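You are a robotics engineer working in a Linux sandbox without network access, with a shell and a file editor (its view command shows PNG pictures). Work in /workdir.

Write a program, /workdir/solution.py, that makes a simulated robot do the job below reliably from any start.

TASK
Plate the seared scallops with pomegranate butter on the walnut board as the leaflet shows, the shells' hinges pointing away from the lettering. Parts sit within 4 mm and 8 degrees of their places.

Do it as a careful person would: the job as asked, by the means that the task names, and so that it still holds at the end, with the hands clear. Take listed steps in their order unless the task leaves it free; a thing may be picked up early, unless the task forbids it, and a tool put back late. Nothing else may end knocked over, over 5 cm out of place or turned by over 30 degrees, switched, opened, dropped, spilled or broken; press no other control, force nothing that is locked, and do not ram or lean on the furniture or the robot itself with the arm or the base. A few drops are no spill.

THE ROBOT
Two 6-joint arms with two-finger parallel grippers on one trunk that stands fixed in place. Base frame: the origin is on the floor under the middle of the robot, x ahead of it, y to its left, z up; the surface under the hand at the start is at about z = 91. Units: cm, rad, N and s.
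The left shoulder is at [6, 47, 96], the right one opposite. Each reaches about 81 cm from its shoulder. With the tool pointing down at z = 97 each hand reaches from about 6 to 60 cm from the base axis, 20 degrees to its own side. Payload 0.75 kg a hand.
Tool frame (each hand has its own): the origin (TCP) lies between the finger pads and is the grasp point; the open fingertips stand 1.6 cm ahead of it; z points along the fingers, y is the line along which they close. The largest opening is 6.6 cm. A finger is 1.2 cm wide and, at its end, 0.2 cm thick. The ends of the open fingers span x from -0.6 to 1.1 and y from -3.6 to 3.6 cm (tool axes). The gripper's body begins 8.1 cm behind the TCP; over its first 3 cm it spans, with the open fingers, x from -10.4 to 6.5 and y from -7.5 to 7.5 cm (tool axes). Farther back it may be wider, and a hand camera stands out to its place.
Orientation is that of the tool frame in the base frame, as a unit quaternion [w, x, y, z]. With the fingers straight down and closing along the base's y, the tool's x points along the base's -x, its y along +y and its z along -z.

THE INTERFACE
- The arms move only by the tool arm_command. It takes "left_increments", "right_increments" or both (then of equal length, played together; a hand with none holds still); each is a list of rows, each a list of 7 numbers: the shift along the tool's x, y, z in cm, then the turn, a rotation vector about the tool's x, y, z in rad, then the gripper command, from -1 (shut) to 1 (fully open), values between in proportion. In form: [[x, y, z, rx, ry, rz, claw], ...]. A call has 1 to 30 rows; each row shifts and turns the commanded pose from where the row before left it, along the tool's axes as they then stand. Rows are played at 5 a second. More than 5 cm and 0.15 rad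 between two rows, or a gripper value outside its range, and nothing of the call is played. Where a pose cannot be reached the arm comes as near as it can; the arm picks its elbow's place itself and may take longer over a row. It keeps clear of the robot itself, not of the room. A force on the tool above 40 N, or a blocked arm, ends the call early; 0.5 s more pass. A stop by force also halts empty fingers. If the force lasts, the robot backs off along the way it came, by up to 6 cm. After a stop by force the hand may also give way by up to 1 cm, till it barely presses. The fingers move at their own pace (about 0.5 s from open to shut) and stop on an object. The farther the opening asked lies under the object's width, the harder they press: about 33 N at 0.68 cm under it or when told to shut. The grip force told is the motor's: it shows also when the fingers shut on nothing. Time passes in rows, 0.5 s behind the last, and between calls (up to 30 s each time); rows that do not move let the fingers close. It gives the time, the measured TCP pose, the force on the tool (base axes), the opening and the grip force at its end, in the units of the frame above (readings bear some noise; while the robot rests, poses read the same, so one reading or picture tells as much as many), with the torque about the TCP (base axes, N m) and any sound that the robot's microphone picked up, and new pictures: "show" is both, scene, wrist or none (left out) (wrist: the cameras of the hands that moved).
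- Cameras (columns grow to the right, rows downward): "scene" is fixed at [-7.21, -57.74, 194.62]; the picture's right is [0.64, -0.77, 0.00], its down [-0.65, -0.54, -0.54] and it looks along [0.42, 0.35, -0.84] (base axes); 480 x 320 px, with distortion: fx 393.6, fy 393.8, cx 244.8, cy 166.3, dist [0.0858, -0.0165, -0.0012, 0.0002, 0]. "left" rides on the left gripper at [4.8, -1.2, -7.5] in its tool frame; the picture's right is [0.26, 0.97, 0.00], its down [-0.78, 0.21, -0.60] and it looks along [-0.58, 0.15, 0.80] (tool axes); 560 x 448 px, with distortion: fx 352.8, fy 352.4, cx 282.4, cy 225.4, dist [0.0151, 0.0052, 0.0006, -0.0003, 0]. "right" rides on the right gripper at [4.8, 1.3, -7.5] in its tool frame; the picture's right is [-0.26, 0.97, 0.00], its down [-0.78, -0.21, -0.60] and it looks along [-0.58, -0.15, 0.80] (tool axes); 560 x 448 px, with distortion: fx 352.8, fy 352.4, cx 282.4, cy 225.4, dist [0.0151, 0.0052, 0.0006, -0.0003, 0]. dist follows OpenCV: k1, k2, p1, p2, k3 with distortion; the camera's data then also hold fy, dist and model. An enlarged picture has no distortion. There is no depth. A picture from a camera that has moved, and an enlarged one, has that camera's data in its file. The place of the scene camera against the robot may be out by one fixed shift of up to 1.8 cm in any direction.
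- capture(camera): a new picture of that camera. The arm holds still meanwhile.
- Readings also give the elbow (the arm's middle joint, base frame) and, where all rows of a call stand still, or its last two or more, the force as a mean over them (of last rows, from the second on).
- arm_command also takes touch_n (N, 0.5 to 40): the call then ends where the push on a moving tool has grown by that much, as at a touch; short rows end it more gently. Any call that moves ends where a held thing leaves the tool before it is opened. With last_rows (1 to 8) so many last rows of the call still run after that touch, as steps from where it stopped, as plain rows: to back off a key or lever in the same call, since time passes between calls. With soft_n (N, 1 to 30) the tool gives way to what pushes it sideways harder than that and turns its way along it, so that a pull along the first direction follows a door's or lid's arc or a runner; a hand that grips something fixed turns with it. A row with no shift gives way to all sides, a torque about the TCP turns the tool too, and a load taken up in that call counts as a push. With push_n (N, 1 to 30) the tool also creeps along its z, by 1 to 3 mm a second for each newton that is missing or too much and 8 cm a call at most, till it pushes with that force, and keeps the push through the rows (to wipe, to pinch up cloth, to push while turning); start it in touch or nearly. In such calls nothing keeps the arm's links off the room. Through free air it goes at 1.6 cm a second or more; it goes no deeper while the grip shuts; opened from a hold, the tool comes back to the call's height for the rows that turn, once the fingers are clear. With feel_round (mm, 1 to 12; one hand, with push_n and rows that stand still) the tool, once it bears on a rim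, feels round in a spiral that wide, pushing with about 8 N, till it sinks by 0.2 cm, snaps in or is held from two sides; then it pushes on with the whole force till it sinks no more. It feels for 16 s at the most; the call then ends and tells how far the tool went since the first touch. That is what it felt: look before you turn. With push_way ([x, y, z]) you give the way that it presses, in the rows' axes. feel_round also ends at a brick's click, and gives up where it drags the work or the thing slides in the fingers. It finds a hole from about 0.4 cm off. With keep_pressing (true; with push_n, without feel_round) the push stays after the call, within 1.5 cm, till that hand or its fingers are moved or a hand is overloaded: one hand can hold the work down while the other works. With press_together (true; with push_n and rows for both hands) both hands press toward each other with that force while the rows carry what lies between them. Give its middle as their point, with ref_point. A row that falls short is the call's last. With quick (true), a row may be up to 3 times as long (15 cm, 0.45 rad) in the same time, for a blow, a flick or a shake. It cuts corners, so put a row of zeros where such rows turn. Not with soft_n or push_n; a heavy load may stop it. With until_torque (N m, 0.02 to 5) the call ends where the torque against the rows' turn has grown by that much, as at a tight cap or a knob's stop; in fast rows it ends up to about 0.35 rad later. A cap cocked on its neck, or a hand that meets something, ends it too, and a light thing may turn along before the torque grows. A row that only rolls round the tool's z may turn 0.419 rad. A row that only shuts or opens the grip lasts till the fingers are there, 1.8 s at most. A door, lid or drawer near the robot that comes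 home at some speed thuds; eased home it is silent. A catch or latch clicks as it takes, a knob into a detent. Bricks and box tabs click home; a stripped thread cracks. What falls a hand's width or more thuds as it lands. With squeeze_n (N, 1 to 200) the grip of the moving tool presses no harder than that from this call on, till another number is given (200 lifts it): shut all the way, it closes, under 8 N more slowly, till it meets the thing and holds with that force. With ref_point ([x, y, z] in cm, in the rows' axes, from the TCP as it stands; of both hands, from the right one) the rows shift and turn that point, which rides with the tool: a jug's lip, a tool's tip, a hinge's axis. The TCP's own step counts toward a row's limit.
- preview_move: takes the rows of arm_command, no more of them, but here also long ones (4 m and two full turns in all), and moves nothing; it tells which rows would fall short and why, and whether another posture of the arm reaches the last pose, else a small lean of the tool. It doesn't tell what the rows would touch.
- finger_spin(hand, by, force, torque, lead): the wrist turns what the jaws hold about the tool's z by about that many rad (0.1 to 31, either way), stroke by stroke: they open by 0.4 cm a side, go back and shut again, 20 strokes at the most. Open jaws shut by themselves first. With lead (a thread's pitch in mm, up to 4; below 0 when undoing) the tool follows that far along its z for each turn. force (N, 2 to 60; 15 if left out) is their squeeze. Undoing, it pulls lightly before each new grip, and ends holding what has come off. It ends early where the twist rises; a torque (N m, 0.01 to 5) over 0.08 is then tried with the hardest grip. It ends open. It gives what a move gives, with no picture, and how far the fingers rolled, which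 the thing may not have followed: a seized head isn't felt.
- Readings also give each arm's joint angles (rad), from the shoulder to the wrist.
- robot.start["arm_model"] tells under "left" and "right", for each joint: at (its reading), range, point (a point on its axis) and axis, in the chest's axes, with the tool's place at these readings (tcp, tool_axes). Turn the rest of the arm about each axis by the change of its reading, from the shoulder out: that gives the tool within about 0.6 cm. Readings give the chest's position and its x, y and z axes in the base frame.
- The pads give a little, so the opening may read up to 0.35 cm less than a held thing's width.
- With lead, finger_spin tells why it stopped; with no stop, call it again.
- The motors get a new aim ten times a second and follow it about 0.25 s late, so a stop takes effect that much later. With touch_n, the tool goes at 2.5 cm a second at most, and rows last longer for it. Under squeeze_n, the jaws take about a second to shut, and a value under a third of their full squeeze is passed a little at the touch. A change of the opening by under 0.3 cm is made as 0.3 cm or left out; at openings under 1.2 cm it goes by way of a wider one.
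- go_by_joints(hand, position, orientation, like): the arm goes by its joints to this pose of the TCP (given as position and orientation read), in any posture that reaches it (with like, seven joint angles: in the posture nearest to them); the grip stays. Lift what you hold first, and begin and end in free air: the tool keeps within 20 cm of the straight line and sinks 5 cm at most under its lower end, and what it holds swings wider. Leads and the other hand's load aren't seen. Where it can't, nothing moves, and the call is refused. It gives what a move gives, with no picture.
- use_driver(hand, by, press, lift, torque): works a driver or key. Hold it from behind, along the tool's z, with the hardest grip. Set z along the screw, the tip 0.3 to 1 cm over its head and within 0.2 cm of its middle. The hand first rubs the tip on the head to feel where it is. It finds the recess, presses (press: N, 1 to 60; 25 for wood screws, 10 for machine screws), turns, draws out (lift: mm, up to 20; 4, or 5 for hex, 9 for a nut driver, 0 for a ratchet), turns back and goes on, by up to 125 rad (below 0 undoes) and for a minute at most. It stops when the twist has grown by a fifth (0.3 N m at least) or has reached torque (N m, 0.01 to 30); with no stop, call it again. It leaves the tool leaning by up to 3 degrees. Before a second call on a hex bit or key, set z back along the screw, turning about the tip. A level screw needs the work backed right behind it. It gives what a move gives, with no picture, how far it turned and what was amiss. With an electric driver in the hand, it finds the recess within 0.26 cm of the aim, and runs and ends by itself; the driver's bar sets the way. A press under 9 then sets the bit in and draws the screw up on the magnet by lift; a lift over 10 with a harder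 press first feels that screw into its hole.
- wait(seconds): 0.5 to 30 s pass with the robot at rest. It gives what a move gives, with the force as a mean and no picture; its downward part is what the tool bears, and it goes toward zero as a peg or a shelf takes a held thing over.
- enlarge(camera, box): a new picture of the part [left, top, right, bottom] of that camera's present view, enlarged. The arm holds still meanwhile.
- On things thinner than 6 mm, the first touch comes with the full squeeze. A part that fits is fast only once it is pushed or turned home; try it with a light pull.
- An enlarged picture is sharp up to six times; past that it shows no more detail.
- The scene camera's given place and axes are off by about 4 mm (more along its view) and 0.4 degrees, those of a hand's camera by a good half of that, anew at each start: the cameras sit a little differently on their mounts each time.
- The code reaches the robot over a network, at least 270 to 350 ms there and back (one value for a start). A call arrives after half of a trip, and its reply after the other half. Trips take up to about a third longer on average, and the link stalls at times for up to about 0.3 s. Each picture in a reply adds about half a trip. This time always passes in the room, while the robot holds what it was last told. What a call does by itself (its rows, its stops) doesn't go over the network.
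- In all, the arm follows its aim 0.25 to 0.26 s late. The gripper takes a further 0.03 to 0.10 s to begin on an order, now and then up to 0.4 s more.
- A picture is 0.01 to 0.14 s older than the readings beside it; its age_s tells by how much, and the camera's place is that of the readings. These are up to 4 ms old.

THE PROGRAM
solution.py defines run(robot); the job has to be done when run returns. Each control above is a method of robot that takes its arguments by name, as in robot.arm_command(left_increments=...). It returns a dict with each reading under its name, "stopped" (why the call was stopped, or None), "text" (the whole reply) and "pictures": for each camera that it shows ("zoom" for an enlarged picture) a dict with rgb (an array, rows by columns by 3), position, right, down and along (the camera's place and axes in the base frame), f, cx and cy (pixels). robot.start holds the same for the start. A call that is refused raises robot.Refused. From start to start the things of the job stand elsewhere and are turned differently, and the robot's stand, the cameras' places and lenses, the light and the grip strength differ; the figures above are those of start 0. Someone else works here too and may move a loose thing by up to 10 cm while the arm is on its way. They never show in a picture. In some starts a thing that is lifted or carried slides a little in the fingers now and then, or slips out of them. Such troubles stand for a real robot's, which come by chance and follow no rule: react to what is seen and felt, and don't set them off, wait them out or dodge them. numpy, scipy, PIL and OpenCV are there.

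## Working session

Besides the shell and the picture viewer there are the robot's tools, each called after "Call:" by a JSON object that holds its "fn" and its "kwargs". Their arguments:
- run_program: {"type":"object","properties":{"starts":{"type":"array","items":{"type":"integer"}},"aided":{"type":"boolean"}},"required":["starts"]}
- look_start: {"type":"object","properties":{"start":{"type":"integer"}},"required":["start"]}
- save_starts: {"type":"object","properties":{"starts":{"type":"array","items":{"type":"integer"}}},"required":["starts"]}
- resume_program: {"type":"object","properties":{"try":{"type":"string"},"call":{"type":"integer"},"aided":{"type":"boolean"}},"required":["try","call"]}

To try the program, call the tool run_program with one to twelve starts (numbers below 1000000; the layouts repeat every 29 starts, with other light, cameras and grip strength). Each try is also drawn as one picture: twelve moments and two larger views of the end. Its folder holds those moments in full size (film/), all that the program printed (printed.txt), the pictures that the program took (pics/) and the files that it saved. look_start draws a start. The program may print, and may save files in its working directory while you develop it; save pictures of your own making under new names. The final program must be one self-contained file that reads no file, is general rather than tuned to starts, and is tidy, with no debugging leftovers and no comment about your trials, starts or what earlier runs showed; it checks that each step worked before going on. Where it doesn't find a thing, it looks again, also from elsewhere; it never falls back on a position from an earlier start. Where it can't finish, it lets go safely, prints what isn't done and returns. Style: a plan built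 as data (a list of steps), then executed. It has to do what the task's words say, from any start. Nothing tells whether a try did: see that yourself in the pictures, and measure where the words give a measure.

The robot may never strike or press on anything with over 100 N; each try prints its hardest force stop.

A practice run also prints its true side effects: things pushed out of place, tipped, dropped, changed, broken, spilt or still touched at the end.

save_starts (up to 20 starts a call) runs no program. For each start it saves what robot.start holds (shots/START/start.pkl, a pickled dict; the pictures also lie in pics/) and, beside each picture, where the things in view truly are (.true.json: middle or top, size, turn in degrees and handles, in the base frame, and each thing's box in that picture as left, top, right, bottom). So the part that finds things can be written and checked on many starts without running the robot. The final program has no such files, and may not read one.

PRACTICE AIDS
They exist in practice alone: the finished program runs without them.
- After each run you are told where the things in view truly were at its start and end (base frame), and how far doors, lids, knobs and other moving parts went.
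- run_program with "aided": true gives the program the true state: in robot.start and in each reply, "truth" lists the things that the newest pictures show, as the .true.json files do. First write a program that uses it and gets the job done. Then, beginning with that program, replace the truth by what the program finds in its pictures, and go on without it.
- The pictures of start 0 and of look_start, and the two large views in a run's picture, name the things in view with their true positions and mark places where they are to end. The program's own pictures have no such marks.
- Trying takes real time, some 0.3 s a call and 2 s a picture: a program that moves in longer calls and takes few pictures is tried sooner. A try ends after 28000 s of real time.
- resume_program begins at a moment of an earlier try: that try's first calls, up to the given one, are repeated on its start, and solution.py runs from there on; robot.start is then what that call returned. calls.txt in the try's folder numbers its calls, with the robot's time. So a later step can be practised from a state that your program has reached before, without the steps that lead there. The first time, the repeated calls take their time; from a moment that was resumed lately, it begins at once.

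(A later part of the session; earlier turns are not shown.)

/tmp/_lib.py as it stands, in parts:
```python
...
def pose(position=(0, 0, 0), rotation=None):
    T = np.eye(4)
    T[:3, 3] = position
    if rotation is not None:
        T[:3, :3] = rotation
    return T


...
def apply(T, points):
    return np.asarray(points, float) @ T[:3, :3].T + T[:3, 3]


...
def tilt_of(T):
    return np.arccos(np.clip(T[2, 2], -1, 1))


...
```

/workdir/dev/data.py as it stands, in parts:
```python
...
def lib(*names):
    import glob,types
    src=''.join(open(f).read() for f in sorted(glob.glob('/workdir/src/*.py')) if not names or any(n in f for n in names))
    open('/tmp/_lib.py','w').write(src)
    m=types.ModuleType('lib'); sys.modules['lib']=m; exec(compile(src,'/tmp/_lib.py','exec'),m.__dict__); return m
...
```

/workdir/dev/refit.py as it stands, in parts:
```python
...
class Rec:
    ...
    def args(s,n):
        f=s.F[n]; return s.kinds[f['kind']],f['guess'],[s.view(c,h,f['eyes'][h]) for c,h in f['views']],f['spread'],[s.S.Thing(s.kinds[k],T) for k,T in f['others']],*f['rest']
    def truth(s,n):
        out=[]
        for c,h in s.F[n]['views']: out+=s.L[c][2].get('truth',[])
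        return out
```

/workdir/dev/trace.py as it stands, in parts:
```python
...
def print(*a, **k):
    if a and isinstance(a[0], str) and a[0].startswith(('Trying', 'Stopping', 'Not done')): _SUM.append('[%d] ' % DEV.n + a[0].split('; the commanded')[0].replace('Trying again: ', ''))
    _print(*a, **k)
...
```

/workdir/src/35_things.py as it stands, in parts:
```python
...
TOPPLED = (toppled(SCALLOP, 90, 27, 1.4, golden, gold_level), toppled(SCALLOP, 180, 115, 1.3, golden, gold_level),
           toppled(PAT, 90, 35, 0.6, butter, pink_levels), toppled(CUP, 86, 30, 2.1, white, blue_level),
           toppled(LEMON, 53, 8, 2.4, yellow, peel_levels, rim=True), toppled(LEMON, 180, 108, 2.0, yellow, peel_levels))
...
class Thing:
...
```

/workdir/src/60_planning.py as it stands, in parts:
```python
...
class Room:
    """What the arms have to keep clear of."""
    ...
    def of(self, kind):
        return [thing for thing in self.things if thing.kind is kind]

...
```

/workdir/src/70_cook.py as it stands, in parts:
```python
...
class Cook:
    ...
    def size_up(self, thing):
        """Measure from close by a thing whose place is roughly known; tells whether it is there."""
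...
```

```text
truly, at the end (base frame, cm): walnut serving board middle [49.6, 13.8, 92.0], turned -89.0 degrees; shell dish middle [50.4, 19.4, 93.6], turned -87.0 degrees; seared king scallop middle [50.1, 19.5, 94.8], turned -91.0 degrees; pomegranate butter pat middle [50.1, 19.6, 96.7], turned 177.0 degrees; shell dish middle [50.2, 28.2, 93.6], turned -90.0 degrees; seared king scallop middle [49.8, 28.2, 94.8], turned -25.0 degrees; pomegranate butter pat middle [50.3, 10.6, 96.7], turned 45.0 degrees; shell dish middle [50.6, 10.8, 93.6], turned -89.0 degrees; seared king scallop middle [50.3, 10.7, 94.8], turned 42.0 degrees; pomegranate butter pat middle [49.8, 28.2, 96.7], turned -62.0 degrees; pomegranate jelly cup middle [52.1, 3.3, 94.2], turned -107.0 degrees; lemon half middle [47.9, -1.8, 93.9], turned 4.0 degrees; leaflet middle [45.0, -39.8, 104.3], turned -92.0 degrees; steel resting tray middle [36.1, 22.6, 91.4], turned -92.0 degrees; butter slate middle [34.9, -0.1, 91.3], turned -89.0 degrees
truly, parts that move: pepper mill head turns from 0 (shut) to 360 (open) degrees: -0 at the start, -0 to -0 on the way, -0 at the end; salt mill head turns from 0 (shut) to 360 (open) degrees: 0 at the start, 0 to 0 on the way, 0 at the end
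                                                                                                                                                                                                                                                                                                                                                                                                                                                                                                                                                                                                                                                                                                                                                                                                                                                                                                                                                                                                                                                                                                                                                                                                                                                                                                                                                                                                                                                                                                                                                                                                                                                                                                                                                                                                                                                  
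SUMMARY carries 15 last seen: jel 0.8 lem 1.1 but 0.3 sca 0.3 she 0.4/-2 but 1.6 sca 0.6 she 1.2/2 but 1.4 sca 0.2 she 0.8/-1
  [131] sized True shell [47.2 61.6 91. ] t0; true ([47.4, 61.7, 92.2], 0)
[274] SLIP scallop at [ 50.  11. 100.]
[274] slipped.
  [289] sized True scallop [50.6 10.9 93.5] t0; true ([50.5, 10.8, 94.8], 0)
[393] SLIP butter pat at [ 50.  11. 101.]
[393] slipped.
  [408] sized True butter pat [48.7  5.9 93. ] t0; true ([48.6, 5.8, 93.6], 0)
[451] SLIP jelly cup at [ 48. -10. 106.]
[451] slipped.
  [466] sized True jelly cup [ 48.3 -10.4  91. ] t0; true ([48.1, -10.5, 92.8], 0)
TRUE she 0.3 sca 1.0 pat 2.0 she 0.8 sca 1.5 pat 1.0 she 1.4 sca 0.7 pat 1.5 cup 1.4 lem 2.2
real s 784 calls 558

start 6: the program ran to its end; ended at 344 s after 119 calls; force stops 0; side effects: none; picture: runs/027_start6/film.png
truly, at the start (base frame, cm): walnut serving board middle [43.2, 8.5, 92.0], turned -91.0 degrees; shell dish middle [43.6, 37.8, 92.2], turned 122.0 degrees; seared king scallop middle [28.7, 26.1, 92.7], turned -85.0 degrees; pomegranate butter pat middle [25.5, -24.8, 91.6], turned 58.0 degrees; shell dish middle [31.4, 43.4, 92.2], turned -2.0 degrees; seared king scallop middle [29.3, 18.9, 92.7], turned -15.0 degrees; pomegranate butter pat middle [26.1, -4.2, 92.0], turned -17.0 degrees; shell dish middle [44.3, 49.2, 92.2], turned -1.0 degrees; seared king scallop middle [29.9, 11.7, 92.7], turned 55.0 degrees; pomegranate butter pat middle [31.6, 2.4, 92.3], turned 76.0 degrees; pomegranate jelly cup middle [44.4, -17.4, 92.8], turned -144.0 degrees; lemon half middle [31.7, -18.3, 92.5], turned -95.0 degrees; steel resting tray middle [29.3, 18.9, 91.4], turned -85.0 degrees; butter slate middle [30.2, -5.0, 91.3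], turned -95.0 degrees; leaflet middle [39.5, -44.8, 104.3], turned -88.0 degrees; measuring jug middle [62.5, -21.0, 98.2], turned 20.0 degrees
truly, at the end (base frame, cm): walnut serving board middle [43.2, 8.5, 92.0], turned -91.0 degrees; shell dish middle [44.3, 22.9, 93.6], turned -97.0 degrees; pomegranate butter pat middle [25.5, -24.8, 91.6], turned 58.0 degrees; shell dish middle [31.4, 43.4, 92.2], turned -2.0 degrees; pomegranate butter pat middle [26.1, -4.2, 92.0], turned -17.0 degrees; shell dish middle [47.0, 18.6, 94.8], turned -90.0 degrees; seared king scallop middle [29.9, 11.7, 92.7], turned 55.0 degrees; pomegranate butter pat middle [31.6, 2.4, 92.3], turned 76.0 degrees; pomegranate jelly cup middle [44.4, -17.4, 92.8], turned -144.0 degrees; lemon half middle [31.7, -18.3, 92.5], turned -95.0 degrees; leaflet middle [39.5, -44.8, 104.3], turned -88.0 degrees; butter slate middle [30.2, -5.0, 91.3], turned -95.0 degrees; steel resting tray middle [29.3, 18.9, 91.4], turned -85.0 degrees
truly, parts that move: salt mill head turns from 0 (shut) to 360 (open) degrees: 0 at the start, 0 to 0 on the way, 0 at the end; pepper mill head turns from 0 (shut) to 360 (open) degrees: -0 at the start, -0 to -0 on the way, -0 at the end; steel roll-top box lid turns from 0 (shut) to 78 (open) degrees: -0 at the start, -0 to -0 on the way, -0 at the end
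                                                                                                                                                                                                                                                                                                                                                                                                                                                                                                                                                                                                                                                                                                                                                                                                                                                                                                                                                                                                                                                                                                                                                                                                                     
SUMMARY carries 2 last seen: she 0.6/-0
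[89] SLIP shell at [ 48.  15. 102.]
[89] slipped.
  [103] sized True shell [46.6 19.5 93.8] t35; true ([47.0, 18.6, 94.8], 34)
[103] no hand can take the shell.
[104] no hand can take the shell.
[105] no hand can take the shell.
[106] no hand can take the shell.
[107] no hand can take the shell.
[108] no hand can take the shell.
[109] no hand can take the shell.
[110] no hand can take the shell.
[111] no hand can take the shell.
[112] no hand can take the shell.
[114] no hand can take the shell.
[115] no hand can take the shell.
[116] no hand can take the shell.
[116] Stopping: the shell does not get to its place.
[118] Not done: the shell at the place of shell 2.
[118] Not done: the shell at the place of shell 3.
[118] Not done: the scallop at the place of shell 1.
[118] Not done: the scallop at the place of shell 2.
[118] Not done: the scallop at the place of shell 3.
[118] Not done: the butter pat at the place of shell 1.
[118] Not done: the butter pat at the place of shell 2.
[118] Not done: the butter pat at the place of shell 3.
[118] Not done: the jelly cup at the place of jelly cup.
[118] Not done: the lemon half at the place of lemon half.
TRUE she 1.4 pat 233.7 she 239.2 pat 149.2t20 she 49.8t34 sca 141.8 pat 124.8 cup 109.5 lem 144.1
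real s 243 calls 119

start 9: the program ran to its end; ended at 1577 s after 568 calls; force stops 0; side effects: none; picture: runs/027_start9/film.png
truly, at the start (base frame, cm): walnut serving board middle [44.3, 10.1, 92.0], turned -91.0 degrees; shell dish middle [46.9, 37.6, 92.2], turned 148.0 degrees; seared king scallop middle [30.5, 26.2, 92.7], turned -90.0 degrees; pomegranate butter pat middle [35.1, 3.7, 91.6], turned 152.0 degrees; shell dish middle [32.2, 36.2, 92.2], turned -6.0 degrees; seared king scallop middle [30.5, 19.0, 92.7], turned -20.0 degrees; pomegranate butter pat middle [25.3, -10.9, 91.6], turned -15.0 degrees; shell dish middle [30.4, 49.4, 92.2], turned 61.0 degrees; seared king scallop middle [30.5, 11.8, 92.7], turned 50.0 degrees; pomegranate butter pat middle [28.7, -15.8, 91.6], turned -87.0 degrees; pomegranate jelly cup middle [41.1, -17.3, 92.8], turned 153.0 degrees; lemon half middle [34.0, -19.0, 92.5], turned -90.0 degrees; butter slate middle [30.5, -4.3, 91.3], turned -90.0 degrees; steel resting tray middle [30.5, 19.0, 91.4], turned -90.0 degrees; leaflet middle [37.0, -44.3, 104.3], turned -92.0 degrees; measuring jug middle [62.5, -21.0, 98.2], turned 20.0 degrees
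truly, at the end (base frame, cm): walnut serving board middle [44.3, 10.1, 92.0], turned -91.0 degrees; shell dish middle [45.0, 6.9, 93.6], turned -96.0 degrees; seared king scallop middle [45.0, 24.4, 94.8], turned -56.0 degrees; pomegranate butter pat middle [45.1, 24.4, 96.7], turned 140.0 degrees; shell dish middle [45.5, 24.4, 93.6], turned -90.0 degrees; seared king scallop middle [44.9, 15.6, 94.8], turned 5.0 degrees; pomegranate butter pat middle [44.9, 15.7, 96.7], turned -25.0 degrees; shell dish middle [45.2, 15.6, 93.6], turned -91.0 degrees; seared king scallop middle [44.7, 7.0, 94.8], turned 149.0 degrees; pomegranate butter pat middle [44.7, 7.1, 96.7], turned -62.0 degrees; pomegranate jelly cup middle [46.5, -0.5, 94.2], turned -81.0 degrees; lemon half middle [42.0, -5.3, 93.9], turned -1.0 degrees; leaflet middle [37.0, -44.3, 104.3], turned -92.0 degrees; butter slate middle [30.5, -4.3, 91.3], turned -90.0 degrees; steel resting tray middle [30.5, 19.0, 91.4], turned -90.0 degrees
truly, parts that move: pepper mill head turns from 0 (shut) to 360 (open) degrees: -0 at the start, -0 to -0 on the way, -0 at the end; salt mill head turns from 0 (shut) to 360 (open) degrees: 0 at the start, 0 to 0 on the way, 0 at the end
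                                                                                                                                                                                                                                                                                                                                                                                                                                                                                                                                                                                                                                                                                                                                                                                                                                                                                                                                                                                                                                                                                                                                                                                                                                                                                                                                                                                                                                                                                                                                                                                                                                                                       
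SUMMARY carries 16 last seen: jel 0.7 lem 1.6 but 0.8 sca 1.4 she 0.9/1 but 1.3 sca 1.2 she 1.0/-0 but 1.7 sca 1.5 she 1.5/-6
[145] SLIP shell at [ 44.  45. 105.]
[145] slipped.
  [159] sized True shell [38.9 50.5 91. ] t0; true ([38.8, 51.2, 92.2], 0)
[257] SLIP scallop at [ 44.   7. 101.]
[257] slipped.
  [272] sized True toppled scallop [43.8  6.4 93.5] t0; true ([43.8, 7.1, 95.2], 16)
  [309] sized True toppled scallop [ 37.  -13.1  91. ] t0; true ([37.4, -12.5, 92.9], 90)
  [353] sized False toppled scallop [42.  18.4 93.5] t0; true ([44.9, 15.6, 94.8], 0)
  [359] sized True scallop [30. 34. 91.] t0; true ([29.8, 34.5, 92.3], 0)
[458] SLIP butter pat at [ 44.   7. 101.]
[458] slipped.
  [473] sized True butter pat [44.6  6.4 96.1] t0; true ([44.7, 7.1, 96.7], 0)
TRUE she 1.2 sca 1.3 pat 0.3 she 0.8 sca 1.1 pat 0.8 she 1.0 sca 1.3 pat 1.9 cup 1.9 lem 2.4
real s 875 calls 568

start 11: the program ran to its end; ended at 1748 s after 681 calls; force stops 0; side effects: none; picture: runs/027_start11/film.png
truly, at the start (base frame, cm): walnut serving board middle [43.5, 1.5, 92.0], turned -90.0 degrees; shell dish middle [46.6, 27.0, 92.2], turned -76.0 degrees; seared king scallop middle [29.7, 18.3, 92.7], turned -84.0 degrees; pomegranate butter pat middle [44.4, -28.3, 91.6], turned -137.0 degrees; seared king scallop middle [30.5, 11.2, 92.7], turned -14.0 degrees; pomegranate butter pat middle [28.9, -3.9, 91.6], turned -11.0 degrees; shell dish middle [43.8, 41.1, 92.2], turned 5.0 degrees; seared king scallop middle [31.3, 4.0, 92.7], turned 56.0 degrees; pomegranate butter pat middle [31.3, -13.2, 92.3], turned -115.0 degrees; pomegranate jelly cup middle [42.9, -22.3, 92.8], turned 14.0 degrees; lemon half middle [28.5, -27.6, 92.5], turned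 59.0 degrees; butter slate middle [30.5, -14.3, 91.3], turned -90.0 degrees; steel resting tray middle [30.5, 11.2, 91.4], turned -84.0 degrees; measuring jug middle [62.5, -31.0, 98.2], turned 20.0 degrees; pepper mill head middle [73.9, 32.8, 107.5], turned to -0.0 degrees (shut 0.0, open 360.0); leaflet middle [34.6, -54.4, 104.3], turned -93.0 degrees
truly, at the end (base frame, cm): walnut serving board middle [43.5, 1.5, 92.0], turned -90.0 degrees; shell dish middle [44.4, 7.0, 93.6], turned -90.0 degrees; seared king scallop middle [44.1, 7.0, 94.8], turned -88.0 degrees; pomegranate butter pat middle [44.1, -1.5, 96.7], turned -39.0 degrees; shell dish middle [44.4, 15.7, 93.6], turned -87.0 degrees; seared king scallop middle [44.1, 15.5, 94.8], turned 4.0 degrees; pomegranate butter pat middle [44.2, 15.6, 96.7], turned 15.0 degrees; shell dish middle [44.4, -1.6, 93.6], turned -89.0 degrees; seared king scallop middle [44.0, -1.6, 94.8], turned 54.0 degrees; pomegranate butter pat middle [44.1, 6.9, 96.7], turned -97.0 degrees; pomegranate jelly cup middle [45.8, -9.1, 94.2], turned 49.0 degrees; lemon half middle [41.3, -14.1, 93.9], turned 62.0 degrees; leaflet middle [34.6, -54.4, 104.3], turned -93.0 degrees; butter slate middle [30.5, -14.3, 91.3], turned -90.0 degrees
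truly, parts that move: pepper mill head turns from 0 (shut) to 360 (open) degrees: -0 at the start, -0 to -0 on the way, -0 at the end; salt mill head turns from 0 (shut) to 360 (open) degrees: 0 at the start, 0 to 0 on the way, 0 at the end; steel roll-top box lid turns from 0 (shut) to 78 (open) degrees: -0 at the start, -0 to -0 on the way, -0 at the end
                                                                                                                                                                                                                                                                                                                                                                                                                                                                                                                                                                                                                                                                                                                                                                                                                                                                                                                                                                                                                                                                                                                                                                                                                                                                                                                                                                                                                                                                                                                                                                                                        
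SUMMARY carries 18 last seen: jel 0.7 lem 0.6 but 1.5 sca 1.9 she 1.0/3 but 1.3 sca 1.1 she 1.0/0 but 1.4 sca 1.9 she 0.5/1
[62] SLIP shell at [44. 44. 98.]
[62] slipped.
  [76] sized True shell [45.9 39.6 91. ] t0; true ([45.0, 40.6, 92.2], 0)
  [126] sized True shell [44.6 26.2 91. ] t0; true ([44.2, 27.0, 92.2], 0)
  [177] sized True shell [43.9 39.5 91. ] t0; true ([43.1, 40.4, 92.2], 0)
[329] SLIP scallop at [44. -2. 99.]
[329] slipped.
  [344] sized True scallop [44.7 -2.1 93.5] t0; true ([44.4, -1.4, 94.8], 0)
[605] the right arm was stopped: stopped in row 7 (right hand): the held thing left the tool
  [621] sized True lemon half [ 28.3 -27.9  91. ] t0; true ([28.4, -27.4, 92.5], 0)
[637] SLIP lemon half at [ 41. -15. 100.]
[637] slipped.
  [651] sized True lemon half [ 41.4 -14.9  92.4] t0; true ([41.3, -14.1, 93.9], 0)
TRUE she 0.9 sca 0.9 pat 1.3 she 1.3 sca 3.1 pat 2.4 she 0.4 sca 0.9 pat 1.9 cup 0.9 lem 0.2
real s 929 calls 681

start 14: the program ran to its end; ended at 1566 s after 565 calls; force stops 0; side effects: none; picture: runs/027_start14/film.png
truly, at the start (base frame, cm): walnut serving board middle [50.3, 15.5, 92.0], turned -91.0 degrees; shell dish middle [51.8, 42.0, 92.2], turned -72.0 degrees; seared king scallop middle [34.6, 31.0, 92.7], turned -80.0 degrees; pomegranate butter pat middle [33.1, -14.2, 91.6], turned -67.0 degrees; shell dish middle [36.8, 44.5, 92.2], turned -131.0 degrees; seared king scallop middle [35.8, 23.9, 92.7], turned -10.0 degrees; pomegranate butter pat middle [38.2, -0.3, 92.3], turned 138.0 degrees; shell dish middle [39.7, 60.1, 92.2], turned 89.0 degrees; seared king scallop middle [37.0, 16.8, 92.7], turned 60.0 degrees; pomegranate butter pat middle [35.3, -8.9, 92.0], turned 21.0 degrees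; pomegranate jelly cup middle [51.1, -12.3, 92.8], turned 179.0 degrees; lemon half middle [43.1, -13.0, 92.5], turned -87.0 degrees; butter slate middle [35.5, 0.7, 91.3], turned -90.0 degrees; steel resting tray middle [35.8, 23.9, 91.4], turned -80.0 degrees; leaflet middle [42.9, -39.6, 104.3], turned -91.0 degrees; measuring jug middle [67.5, -16.0, 98.2], turned 20.0 degrees
truly, at the end (base frame, cm): walnut serving board middle [50.3, 15.5, 92.0], turned -91.0 degrees; shell dish middle [51.4, 29.8, 93.6], turned -92.0 degrees; seared king scallop middle [51.1, 29.7, 94.8], turned -53.0 degrees; pomegranate butter pat middle [50.8, 21.1, 96.7], turned -39.0 degrees; shell dish middle [51.1, 12.5, 93.6], turned -92.0 degrees; seared king scallop middle [50.9, 21.1, 94.8], turned 25.0 degrees; pomegranate butter pat middle [51.1, 29.7, 96.7], turned 158.0 degrees; shell dish middle [51.2, 21.1, 93.6], turned -90.0 degrees; seared king scallop middle [50.9, 12.4, 94.8], turned 68.0 degrees; pomegranate butter pat middle [50.8, 12.4, 96.7], turned 42.0 degrees; pomegranate jelly cup middle [52.4, 5.0, 94.2], turned -143.0 degrees; lemon half middle [48.0, 0.0, 93.9], turned 2.0 degrees; leaflet middle [42.9, -39.6, 104.3], turned -91.0 degrees; steel resting tray middle [35.8, 23.9, 91.4], turned -80.0 degrees
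truly, parts that move: salt mill head turns from 0 (shut) to 360 (open) degrees: 0 at the start, 0 to 0 on the way, 0 at the end; pepper mill head turns from 0 (shut) to 360 (open) degrees: -0 at the start, -0 to -0 on the way, -0 at the end; steel roll-top box lid turns from 0 (shut) to 78 (open) degrees: -0 at the start, -0 to -0 on the way, -0 at the end
                                                                                                                                                                                                                                                                                                                                                                                                                                                                                                                                                                                                                                                                                                                                                                                                                                                                                                                                                                                                                                                                                                                                                                                                                                                                                                                                                                                                                                                
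SUMMARY carries 16 last seen: jel 0.5 lem 0.6 but 1.3 sca 1.7 she 0.9/-1 but 1.6 sca 0.8 she 0.6/1 but 1.6 sca 0.9 she 1.0/-1
  [75] sized True shell [47.5 42.1 91. ] t0; true ([48.4, 42.0, 92.2], 0)
[114] SLIP shell at [ 43.  39. 100.]
[114] slipped.
  [128] sized True shell [39.4 42.6 91. ] t0; true ([40.2, 42.3, 92.2], 0)
[203] SLIP scallop at [ 50.  30. 100.]
[203] slipped.
  [217] sized True scallop [50.6 29.9 93.5] t0; true ([51.1, 29.7, 94.8], 0)
[351] SLIP butter pat at [35. -9. 97.]
[351] slipped.
  [366] sized True butter pat [35.1 -8.8 91.4] t17; true ([35.4, -9.0, 91.9], 19)
[372] the butter pat is not where it was.
  [387] sized True butter pat [ 32.7 -15.1  91. ] t0; true ([33.0, -15.1, 91.6], 0)
[433] SLIP jelly cup at [50. -7. 99.]
[433] slipped.
  [451] sized True jelly cup [51.6 -7.6 91. ] t0; true ([51.9, -7.7, 92.8], 0)
[497] SLIP lemon half at [ 43. -13. 101.]
[497] slipped.
  [515] sized True lemon half [ 42.9 -12.7  91. ] t0; true ([43.2, -12.8, 92.5], 0)
TRUE she 0.2 sca 1.0 pat 1.8 she 1.5 sca 0.8 pat 1.0 she 0.7 sca 0.8 pat 0.5 cup 1.8 lem 1.8
real s 866 calls 565

start 16: the program ran to its end; ended at 1678 s after 646 calls; force stops 0; side effects: none; picture: runs/027_start16/film.png
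truly, at the start (base frame, cm): walnut serving board middle [43.8, 15.6, 92.0], turned -91.0 degrees; shell dish middle [46.4, 40.8, 92.2], turned -85.0 degrees; seared king scallop middle [29.6, 31.5, 92.7], turned -91.0 degrees; pomegranate butter pat middle [25.8, 9.4, 91.6], turned 32.0 degrees; shell dish middle [30.9, 53.4, 92.2], turned -119.0 degrees; seared king scallop middle [29.4, 24.3, 92.7], turned -21.0 degrees; pomegranate butter pat middle [25.6, -4.8, 91.6], turned -101.0 degrees; shell dish middle [46.2, 51.5, 92.2], turned -85.0 degrees; seared king scallop middle [29.3, 17.1, 92.7], turned 49.0 degrees; pomegranate butter pat middle [33.5, -5.8, 92.3], turned 34.0 degrees; pomegranate jelly cup middle [43.8, -11.1, 92.8], turned 172.0 degrees; lemon half middle [35.8, -13.3, 92.5], turned -61.0 degrees; steel resting tray middle [29.4, 24.3, 91.4], turned -91.0 degrees; butter slate middle [31.2, 0.3, 91.3], turned -89.0 degrees; leaflet middle [38.5, -40.0, 104.3], turned -90.0 degrees; measuring jug middle [62.5, -16.0, 98.2], turned 20.0 degrees
truly, at the end (base frame, cm): walnut serving board middle [43.8, 15.6, 92.0], turned -91.0 degrees; shell dish middle [44.7, 12.4, 93.6], turned -90.0 degrees; seared king scallop middle [44.4, 12.5, 94.8], turned -82.0 degrees; pomegranate butter pat middle [44.6, 30.0, 96.7], turned 86.0 degrees; shell dish middle [44.9, 29.9, 93.6], turned -89.0 degrees; seared king scallop middle [44.6, 29.9, 94.8], turned -2.0 degrees; pomegranate butter pat middle [44.5, 12.5, 96.7], turned -74.0 degrees; shell dish middle [44.6, 21.3, 93.6], turned -92.0 degrees; seared king scallop middle [44.4, 21.2, 94.8], turned 65.0 degrees; pomegranate butter pat middle [44.6, 21.1, 96.7], turned -129.0 degrees; pomegranate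 jelly cup middle [45.9, 5.0, 94.2], turned -107.0 degrees; lemon half middle [41.5, 0.2, 93.9], turned 50.0 degrees; leaflet middle [38.5, -40.0, 104.3], turned -90.0 degrees; steel resting tray middle [29.4, 24.3, 91.4], turned -91.0 degrees; butter slate middle [31.2, 0.3, 91.3], turned -89.0 degrees
truly, parts that move: salt mill head turns from 0 (shut) to 360 (open) degrees: 0 at the start, 0 to 0 on the way, 0 at the end; pepper mill head turns from 0 (shut) to 360 (open) degrees: -0 at the start, -0 to -0 on the way, -0 at the end; steel roll-top box lid turns from 0 (shut) to 78 (open) degrees: -0 at the start, -0 to -0 on the way, -0 at the end
                                                                                                                                                                                                                                                                                                                                                                                                                                                                                                                                                                                                                                                                                                                                                                                                                                                                                                                                                                                                                                                                                                                                                                                                                                                                                                                                                                                   
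SUMMARY carries 17 last seen: jel 1.3 lem 1.7 but 1.1 sca 0.9 she 0.7/1 but 1.7 sca 0.5 she 1.6/-1 but 1.3 sca 0.2 she 0.6/1
[62] SLIP shell at [45. 40. 99.]
[62] slipped.
  [77] sized True shell [38.2 44.2 91. ] t0; true ([38.9, 44.1, 92.2], 0)
  [99] sized True shell [36.8 43.7 91. ] t0; true ([37.6, 43.6, 92.2], 0)
  [145] sized True shell [44.2 51.6 91. ] t0; true ([45.0, 51.6, 92.2], 0)
  [196] sized True shell [43.5 41.6 91. ] t0; true ([44.3, 41.6, 92.2], 0)
[268] the left arm was stopped: stopped in row 7 (left hand): the held thing left the tool
  [283] sized True scallop [29.4 31.1 91.4] t0; true ([29.7, 31.1, 92.7], 0)
[383] SLIP butter pat at [ 44.  21. 102.]
[383] slipped.
  [397] sized True butter pat [44.8 16.7 94.3] t0; true ([45.1, 16.6, 95.0], 143)
[509] SLIP jelly cup at [ 43. -11.  98.]
[509] slipped.
  [525] sized True jelly cup [44.5 -9.8 91. ] t0; true ([44.6, -9.8, 92.8], 0)
[571] SLIP lemon half at [ 37. -11.  98.]
[571] slipped.
  [589] sized True lemon half [ 36. -13.  91.] t0; true ([36.0, -13.0, 92.5], 0)
TRUE she 1.0 sca 0.8 pat 1.1 she 0.2 sca 0.3 pat 1.8 she 2.1 sca 0.8 pat 1.5t180 cup 1.0 lem 2.4
real s 894 calls 646
```

```bash
cd /workdir; grep -n "measure_anew" runs/027_start6/printed.txt | cut -c1-160; n=$(grep "measure_anew" runs/027_start6/printed.txt | tail -1 | sed 's/ *fit\([0-9]*\).*/\1/'); python3 - <<EOF
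import cv2,glob,numpy as np
cv2.imwrite('view/lean.png',np.hstack([cv2.imread(f) for f in sorted(glob.glob('runs/027_start6/fits/%03d_*'%$n))]))
EOF
```

```text
48:    fit34 measure_anew shell at [47.28 19.32 91.67] d [-3.2  3.2  6.7] r [ 1.1 12.9  7.9] tilt 12.9 share 0.32 n 221 like 0.68
49:    fit35 measure_anew shell at [46.64 19.47 93.83] d [0.4 2.7 8.3] r [25.1 23.9  5.8] tilt 34.6 share 0.77 n 312 like 0.59
```

View /workdir/view/lean.png

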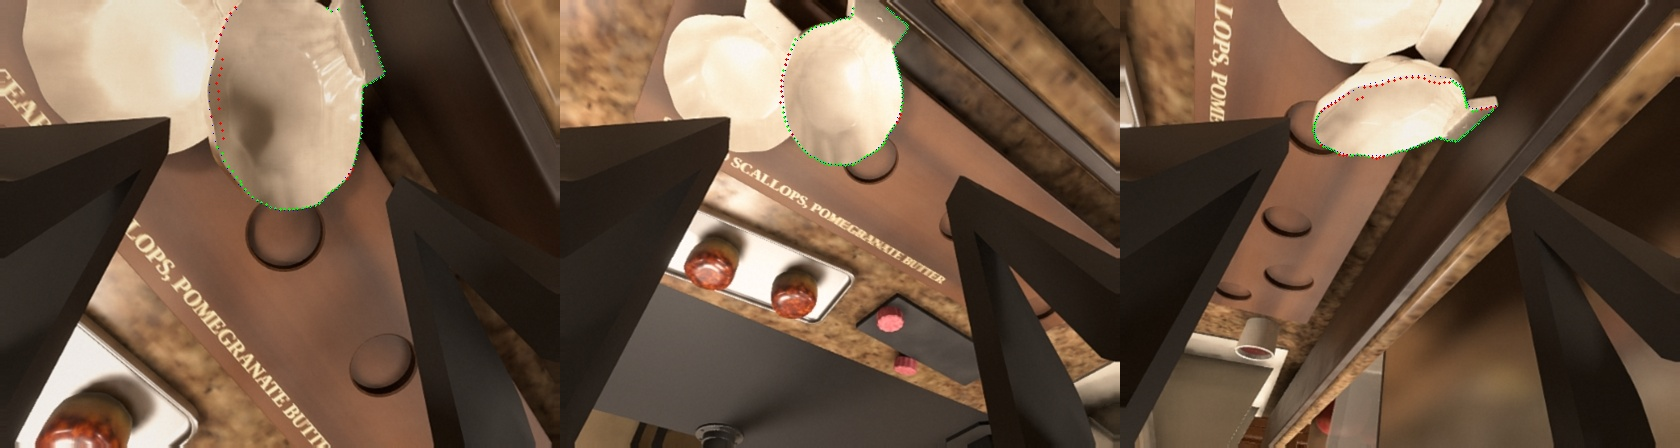

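```bash
cd /workdir; f(){ awk "/^\[$2\] SLIP/,/^\[$3\] sized/" runs/027_start$1/printed.txt | grep -v "tilt 0.0 share 0.[0-4]" | awk '/share/{s=$0; sub(/.*share /,"",s); if (s+0>0.62 || $0 !~ /toppled/) print; next} {print}' | sed 's/measure_anew //; s/ d \[[^]]*\]//' | cut -c1-140 | head -${4:-16}; }; f 1 429 443; f 2 630 644; f 9 257 272; f 16 383 397 10; cat dev/refit.py | head -40
```

```text
[429] SLIP lemon half at [40. -4. 98.]
[429] slipped.
  [443] sized True toppled lemon half [41.4 -3.4 93.3] t46; true ([40.1, -4.4, 93.9], 0)
  [480] sized True lemon half [ 37.6 -11.8  91. ] t0; true ([37.7, -12.0, 92.5], 0)
TRUE she 1.5 sca 1.6 pat 0.5 she 1.5 sca 1.9 pat 1.8 she 1.7 sca 0.8 pat 1.6 cup 0.8 lem 0.7
real s 747 calls 535
[630] SLIP lemon half at [ 47. -15. 106.]
[630] slipped.
  [644] sized True toppled lemon half [ 51.2 -12.9  89.3] t22; true ([51.9, -12.5, 92.5], 180)
  [686] sized True toppled lemon half [ 45.9 -16.3  91. ] t0; true ([45.8, -16.1, 92.5], 180)
  [724] sized True lemon half [ 40.2 -16.6  91. ] t0; true ([40.1, -16.4, 92.5], 0)
TRUE she 0.7 sca 1.1 pat 0.4t180 she 0.8 sca 0.7 pat 1.6 she 1.3 sca 1.4 pat 1.1 cup 1.2 lem 1.6
real s 1061 calls 781
[257] SLIP scallop at [ 44.   7. 101.]
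[257] slipped.
  [272] sized True toppled scallop [43.8  6.4 93.5] t0; true ([43.8, 7.1, 95.2], 16)
  [309] sized True toppled scallop [ 37.  -13.1  91. ] t0; true ([37.4, -12.5, 92.9], 90)
  [353] sized False toppled scallop [42.  18.4 93.5] t0; true ([44.9, 15.6, 94.8], 0)
  [359] sized True scallop [30. 34. 91.] t0; true ([29.8, 34.5, 92.3], 0)
[458] SLIP butter pat at [ 44.   7. 101.]
[458] slipped.
  [473] sized True butter pat [44.6  6.4 96.1] t0; true ([44.7, 7.1, 96.7], 0)
TRUE she 1.2 sca 1.3 pat 0.3 she 0.8 sca 1.1 pat 0.8 she 1.0 sca 1.3 pat 1.9 cup 1.9 lem 2.4
real s 875 calls 568
[383] SLIP butter pat at [ 44.  21. 102.]
[383] slipped.
  [397] sized True butter pat [44.8 16.7 94.3] t0; true ([45.1, 16.6, 95.0], 143)
[509] SLIP jelly cup at [ 43. -11.  98.]
[509] slipped.
  [525] sized True jelly cup [44.5 -9.8 91. ] t0; true ([44.6, -9.8, 92.8], 0)
[571] SLIP lemon half at [ 37. -11.  98.]
[571] slipped.
  [589] sized True lemon half [ 36. -13.  91.] t0; true ([36.0, -13.0, 92.5], 0)
TRUE she 1.0 sca 0.8 pat 1.1 she 0.2 sca 0.3 pat 1.8 she 2.1 sca 0.8 pat 1.5t180 cup 1.0 lem 2.4
import sys; sys.path.insert(0,'/workdir/dev')
from data import *
class Rec:
    def __init__(s,S,run):
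        s.S=S; s.L=pickle.load(open(run+'/log.pkl','rb')); s.F={f['n']:f for f in pickle.load(open(run+'/fits.pkl','rb'))}; s.kinds={k.name:k for k in S.KINDS}
    def view(s,call,hand,eye):
        S=s.S; r=dict(s.L[call][2]); p=dict(r['pictures'][hand]); p['rgb']=cv2.imdecode(np.frombuffer(p['png'],np.uint8),1)
        j=call
        while hand+'_width' not in s.L[j][2] or s.L[j][0]=='capture': j-=1
        e=S.Eye.__new__(S.Eye); e.hand=hand; e.mount,e.seat,v,e.counter=eye; e.calibration=S.Calibration(hand,v)
        return S.View(e,{**s.L[j][2],'pictures':{hand:p}})
    def args(s,n):
        f=s.F[n]; return s.kinds[f['kind']],f['guess'],[s.view(c,h,f['eyes'][h]) for c,h in f['views']],f['spread'],[s.S.Thing(s.kinds[k],T) for k,T in f['others']],*f['rest']
    def truth(s,n):
        out=[]
        for c,h in s.F[n]['views']: out+=s.L[c][2].get('truth',[])
        return out
```

```bash
cd /workdir; cat > dev/size_eval.py <<'EOF'
import sys,glob,itertools; sys.path.insert(0,'/workdir/dev')
from refit import *
S=lib(); verbose='-v' in sys.argv; only=[a for a in sys.argv[1:] if a.startswith('@')]
N={'shell':'shell dish','scallop':'seared king scallop','butter pat':'pomegranate butter pat','jelly cup':'pomegranate jelly cup','lemon half':'lemon half','board':'walnut serving board'}
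for run in sorted(sum((glob.glob(a) for a in sys.argv[1:] if a[0] not in '-@'),[])):
    R=Rec(S,run); R.kinds.update({k.name:k for k in S.TOPPLED[::-1]})
    fs=[f for f in R.F.values() if f['who']=='measure_anew']
    for key,g in itertools.groupby(fs,key=lambda f:f['views']):
        f=next(g); call=key[-1][0]
        if only and '@%d'%call not in only: continue
        kind,guess,views,_,others,*_=R.args(f['n'])
        if kind is S.SHELL and not only: continue
        cook=S.Cook.__new__(S.Cook); cook.room=S.Room(); thing=S.Thing(kind,guess); cook.room.things=others+[thing]
        cook.room.near=cook.room.of(S.RAIL)[0].pose[0,3]-29; cook.look_at=lambda *a: views
        opts=[]; ma=S.measure_anew
        def spy(k,T,v,o):
            r=ma(k,T,v,o); opts.append((k,)+r); return r
        S.measure_anew=spy; ok=cook.size_up(thing); S.measure_anew=ma
        def desc(k,T):
            U=T@k.fall.frame if k.fall else T
            return S.apply(U,[0,0,k.upright.height/2]),np.degrees(S.tilt_of(U)),np.degrees(S.tilt_of(k.fall.frame)) if k.fall else 0
        c,tilt,lean=desc(thing.kind,thing.pose)
        t=min([t for t in R.truth(f['n']) if t['name']==N[kind.upright.name]],key=lambda t:np.linalg.norm(c-t['centre']),default=None)
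        tt=t.get('tilt',0) if t else -1; dt=abs(tilt-tt) if kind.upright is not S.PAT else min(abs(tilt-tt),abs(180-tilt-tt))
        bad=not ok or t is None or dt>14 or abs(c[2]-t['centre'][2])>0.4
        print('BAD' if bad else '   ',run[-11:],call,ok,kind.upright.name,'lean %.0f tilt %.0f'%(lean,tilt),c.round(1),'true',t and t['centre'],tt,'|',*['%.0f:%.2f'%(desc(k,ft.pose)[2],m) for k,m,ft in opts if ft],flush=True)
        if verbose:
            for k,m,ft in opts:
                if ft: print('      lean %.0f merit %.2f share %.2f n %d'%(desc(k,ft.pose)[2],m,ft.share,ft.count),ft.pose[:3,3],'tilt %.0f'%np.degrees(S.tilt_of(ft.pose)))
                else: print('      ',k.name,None)
EOF
(python3 dev/size_eval.py 'runs/025*' 'runs/027_start[24]' > /tmp/a.txt &  python3 dev/size_eval.py 'runs/027_start1*' 'runs/027_start9' > /tmp/b.txt; wait); cat /tmp/a.txt /tmp/b.txt
```

```text
    025_start12 77 True scallop lean 90 tilt 90 [49.4 44.5 92.9] true [49.0, 44.6, 92.9] 90 | 90:1.21 90:1.21
    025_start12 109 True scallop lean 0 tilt 0 [49.7 46.1 92.3] true [49.3, 46.2, 92.3] 0 | 0:1.16 0:1.16
    025_start12 138 True butter pat lean 90 tilt 90 [36.4 46.1 92.2] true [35.9, 46.1, 92.2] 90 | 90:1.30 90:1.30 0:0.95
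    025_start12 175 True butter pat lean 0 tilt 0 [37.7 46.  91.6] true [37.3, 46.1, 91.6] 180 | 90:0.90 90:0.87 0:1.27
    /025_start3 81 True lemon half lean 53 tilt 53 [ 35.  -23.7  92.8] true [34.7, -23.5, 92.8] 53 | 53:1.39 53:1.39 0:0.97 180:1.01
    /025_start3 114 True lemon half lean 0 tilt 0 [ 35.3 -24.   92.5] true [35.0, -23.8, 92.5] 0 | 0:1.37 0:1.37 53:1.17 180:0.88
    /025_start3 148 True jelly cup lean 86 tilt 86 [ 42.3 -21.2  93.1] true [41.9, -21.0, 93.1] 86 | 86:1.17 86:1.16
    /025_start3 186 True jelly cup lean 0 tilt 0 [ 44.1 -19.6  92.8] true [43.7, -19.4, 92.8] 0 | 0:1.37 0:1.37
    /025_start3 216 True scallop lean 0 tilt 0 [35.1 43.6 92.3] true [34.5, 43.7, 92.3] 0 | 0:1.19 0:1.19
    /025_start3 244 True butter pat lean 90 tilt 90 [33.8 52.2 92.2] true [33.2, 52.3, 92.2] 90 | 90:1.17 90:1.17 0:0.88
    /025_start3 277 True butter pat lean 0 tilt 0 [45.7 56.  91.6] true [45.1, 56.2, 91.6] 180 | 90:1.02 90:1.05 0:1.30
    /025_start7 80 True lemon half lean 53 tilt 53 [43.  42.9 92.8] true [43.3, 42.5, 92.8] 53 | 53:1.37 180:1.01 53:1.37 0:0.92
    /025_start7 114 True lemon half lean 0 tilt 0 [41.1 58.2 92.5] true [41.5, 57.8, 92.5] 0 | 0:1.38 0:1.38 53:1.11
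    /025_start7 142 True jelly cup lean 0 tilt 0 [44.9 46.9 92.8] true [45.2, 46.5, 92.8] 0 | 0:1.39 0:1.39
    /025_start7 177 True scallop lean 90 tilt 90 [ 37.8 -16.6  92.9] true [37.8, -16.9, 92.9] 90 | 90:1.57 180:0.92 90:1.57
    /025_start7 216 True scallop lean 0 tilt 0 [ 37.1 -15.6  92.3] true [37.1, -16.0, 92.3] 0 | 0:1.10 0:1.10 180:0.99
    /027_start2 339 True butter pat lean 90 tilt 90 [38.4  5.7 92.2] true [38.4, 5.8, 92.2] 90 | 90:1.16 90:1.12 0:0.93
    /027_start2 375 True butter pat lean 0 tilt 0 [ 38.8 -17.7  91.6] true [38.7, -17.5, 91.6] 180 | 90:0.92 90:0.89 0:1.31
    /027_start2 582 True jelly cup lean 0 tilt 0 [ 53.  -18.3  92.8] true [52.9, -18.1, 92.8] 0 | 0:1.38 0:1.38 86:0.92
BAD /027_start2 644 True lemon half lean 53 tilt 31 [ 52.5 -12.6  90.7] true [51.9, -12.5, 92.5] 180 | 0:1.35 180:1.39 53:1.51 0:1.37
BAD /027_start2 686 True lemon half lean 53 tilt 26 [ 45.5 -16.1  91. ] true [45.8, -16.1, 92.5] 180 | 53:1.39 180:1.39 53:1.39 0:1.26
    /027_start2 724 True lemon half lean 0 tilt 0 [ 40.2 -16.6  92.5] true [40.1, -16.4, 92.5] 0 | 0:1.38 0:1.38 180:1.05 53:1.25
    /027_start4 289 True scallop lean 0 tilt 0 [50.6 10.9 94.8] true [50.5, 10.8, 94.8] 0 | 0:1.14 0:1.14
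    /027_start4 408 True butter pat lean 0 tilt 0 [48.7  5.9 93.6] true [48.6, 5.8, 93.6] 0 | 90:1.05 90:1.05 0:1.33
    /027_start4 466 True jelly cup lean 0 tilt 0 [ 48.3 -10.4  92.8] true [48.1, -10.5, 92.8] 0 | 0:1.38 0:1.38
    /027_start1 219 True scallop lean 0 tilt 0 [42.6 16.9 94.8] true [42.9, 16.6, 94.8] 0 | 0:1.13 0:1.13
    /027_start1 382 True jelly cup lean 0 tilt 0 [ 45.3 -16.6  92.8] true [45.4, -16.9, 92.8] 0 | 0:1.30 0:1.30 86:0.72
    /027_start1 443 True lemon half lean 53 tilt 8 [39.8 -4.2 94. ] true [40.1, -4.4, 93.9] 0 | 53:1.26 53:1.26 0:1.24
    /027_start1 480 True lemon half lean 0 tilt 0 [ 37.6 -11.8  92.5] true [37.7, -12.0, 92.5] 0 | 53:1.15 53:1.21 0:1.33
    027_start11 344 True scallop lean 0 tilt 0 [44.7 -2.1 94.8] true [44.4, -1.4, 94.8] 0 | 0:1.14 0:1.14 180:1.02
    027_start11 621 True lemon half lean 0 tilt 0 [ 28.3 -27.9  92.5] true [28.4, -27.4, 92.5] 0 | 0:1.38 0:1.38 180:0.92 53:1.26
    027_start11 651 True lemon half lean 0 tilt 0 [ 41.4 -14.9  93.9] true [41.3, -14.1, 93.9] 0 | 0:1.37 53:1.24 0:1.37 180:1.02
    027_start14 217 True scallop lean 0 tilt 0 [50.6 29.9 94.8] true [51.1, 29.7, 94.8] 0 | 0:1.08 0:1.08
    027_start14 366 True butter pat lean 0 tilt 17 [35.1 -9.  92. ] true [35.4, -9.0, 91.9] 19 | 90:0.91 90:0.91 0:1.31
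    027_start14 387 True butter pat lean 0 tilt 0 [ 32.7 -15.1  91.6] true [33.0, -15.1, 91.6] 0 | 90:0.83 90:0.83 0:1.31
    027_start14 451 True jelly cup lean 0 tilt 0 [51.6 -7.6 92.8] true [51.9, -7.7, 92.8] 0 | 0:1.38 0:1.38
    027_start14 515 True lemon half lean 0 tilt 0 [ 42.9 -12.7  92.5] true [43.2, -12.8, 92.5] 0 | 0:1.39 0:1.39 180:1.12 53:1.16
    027_start16 283 True scallop lean 0 tilt 0 [29.4 31.1 92.7] true [29.7, 31.1, 92.7] 0 | 0:1.18 0:1.18
BAD 027_start16 397 True butter pat lean 0 tilt 0 [44.8 16.7 94.9] true [45.1, 16.6, 95.0] 143 | 90:0.88 0:0.98 90:0.88
    027_start16 525 True jelly cup lean 0 tilt 0 [44.5 -9.8 92.8] true [44.6, -9.8, 92.8] 0 | 0:1.36 0:1.36
    027_start16 589 True lemon half lean 0 tilt 0 [ 36.  -13.   92.5] true [36.0, -13.0, 92.5] 0 | 0:1.39 0:1.39 180:0.90 53:1.32
BAD /027_start9 272 True scallop lean 180 tilt 180 [43.8  6.4 94.8] true [43.8, 7.1, 95.2] 16 | 0:1.08 0:1.08 90:0.77 180:1.17
    /027_start9 309 True scallop lean 90 tilt 90 [ 37.  -13.2  92.9] true [37.4, -12.5, 92.9] 90 | 90:1.33 90:0.88 180:1.09
BAD /027_start9 353 False scallop lean 90 tilt 90 [41.9 18.4 95.4] true [44.9, 15.6, 94.8] 0 |
    /027_start9 359 True scallop lean 0 tilt 0 [30.  34.  92.3] true [29.8, 34.5, 92.3] 0 | 0:1.14 0:1.14
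    /027_start9 473 True butter pat lean 0 tilt 0 [44.6  6.4 96.7] true [44.7, 7.1, 96.7] 0 | 0:1.23 0:1.23 90:0.96
```

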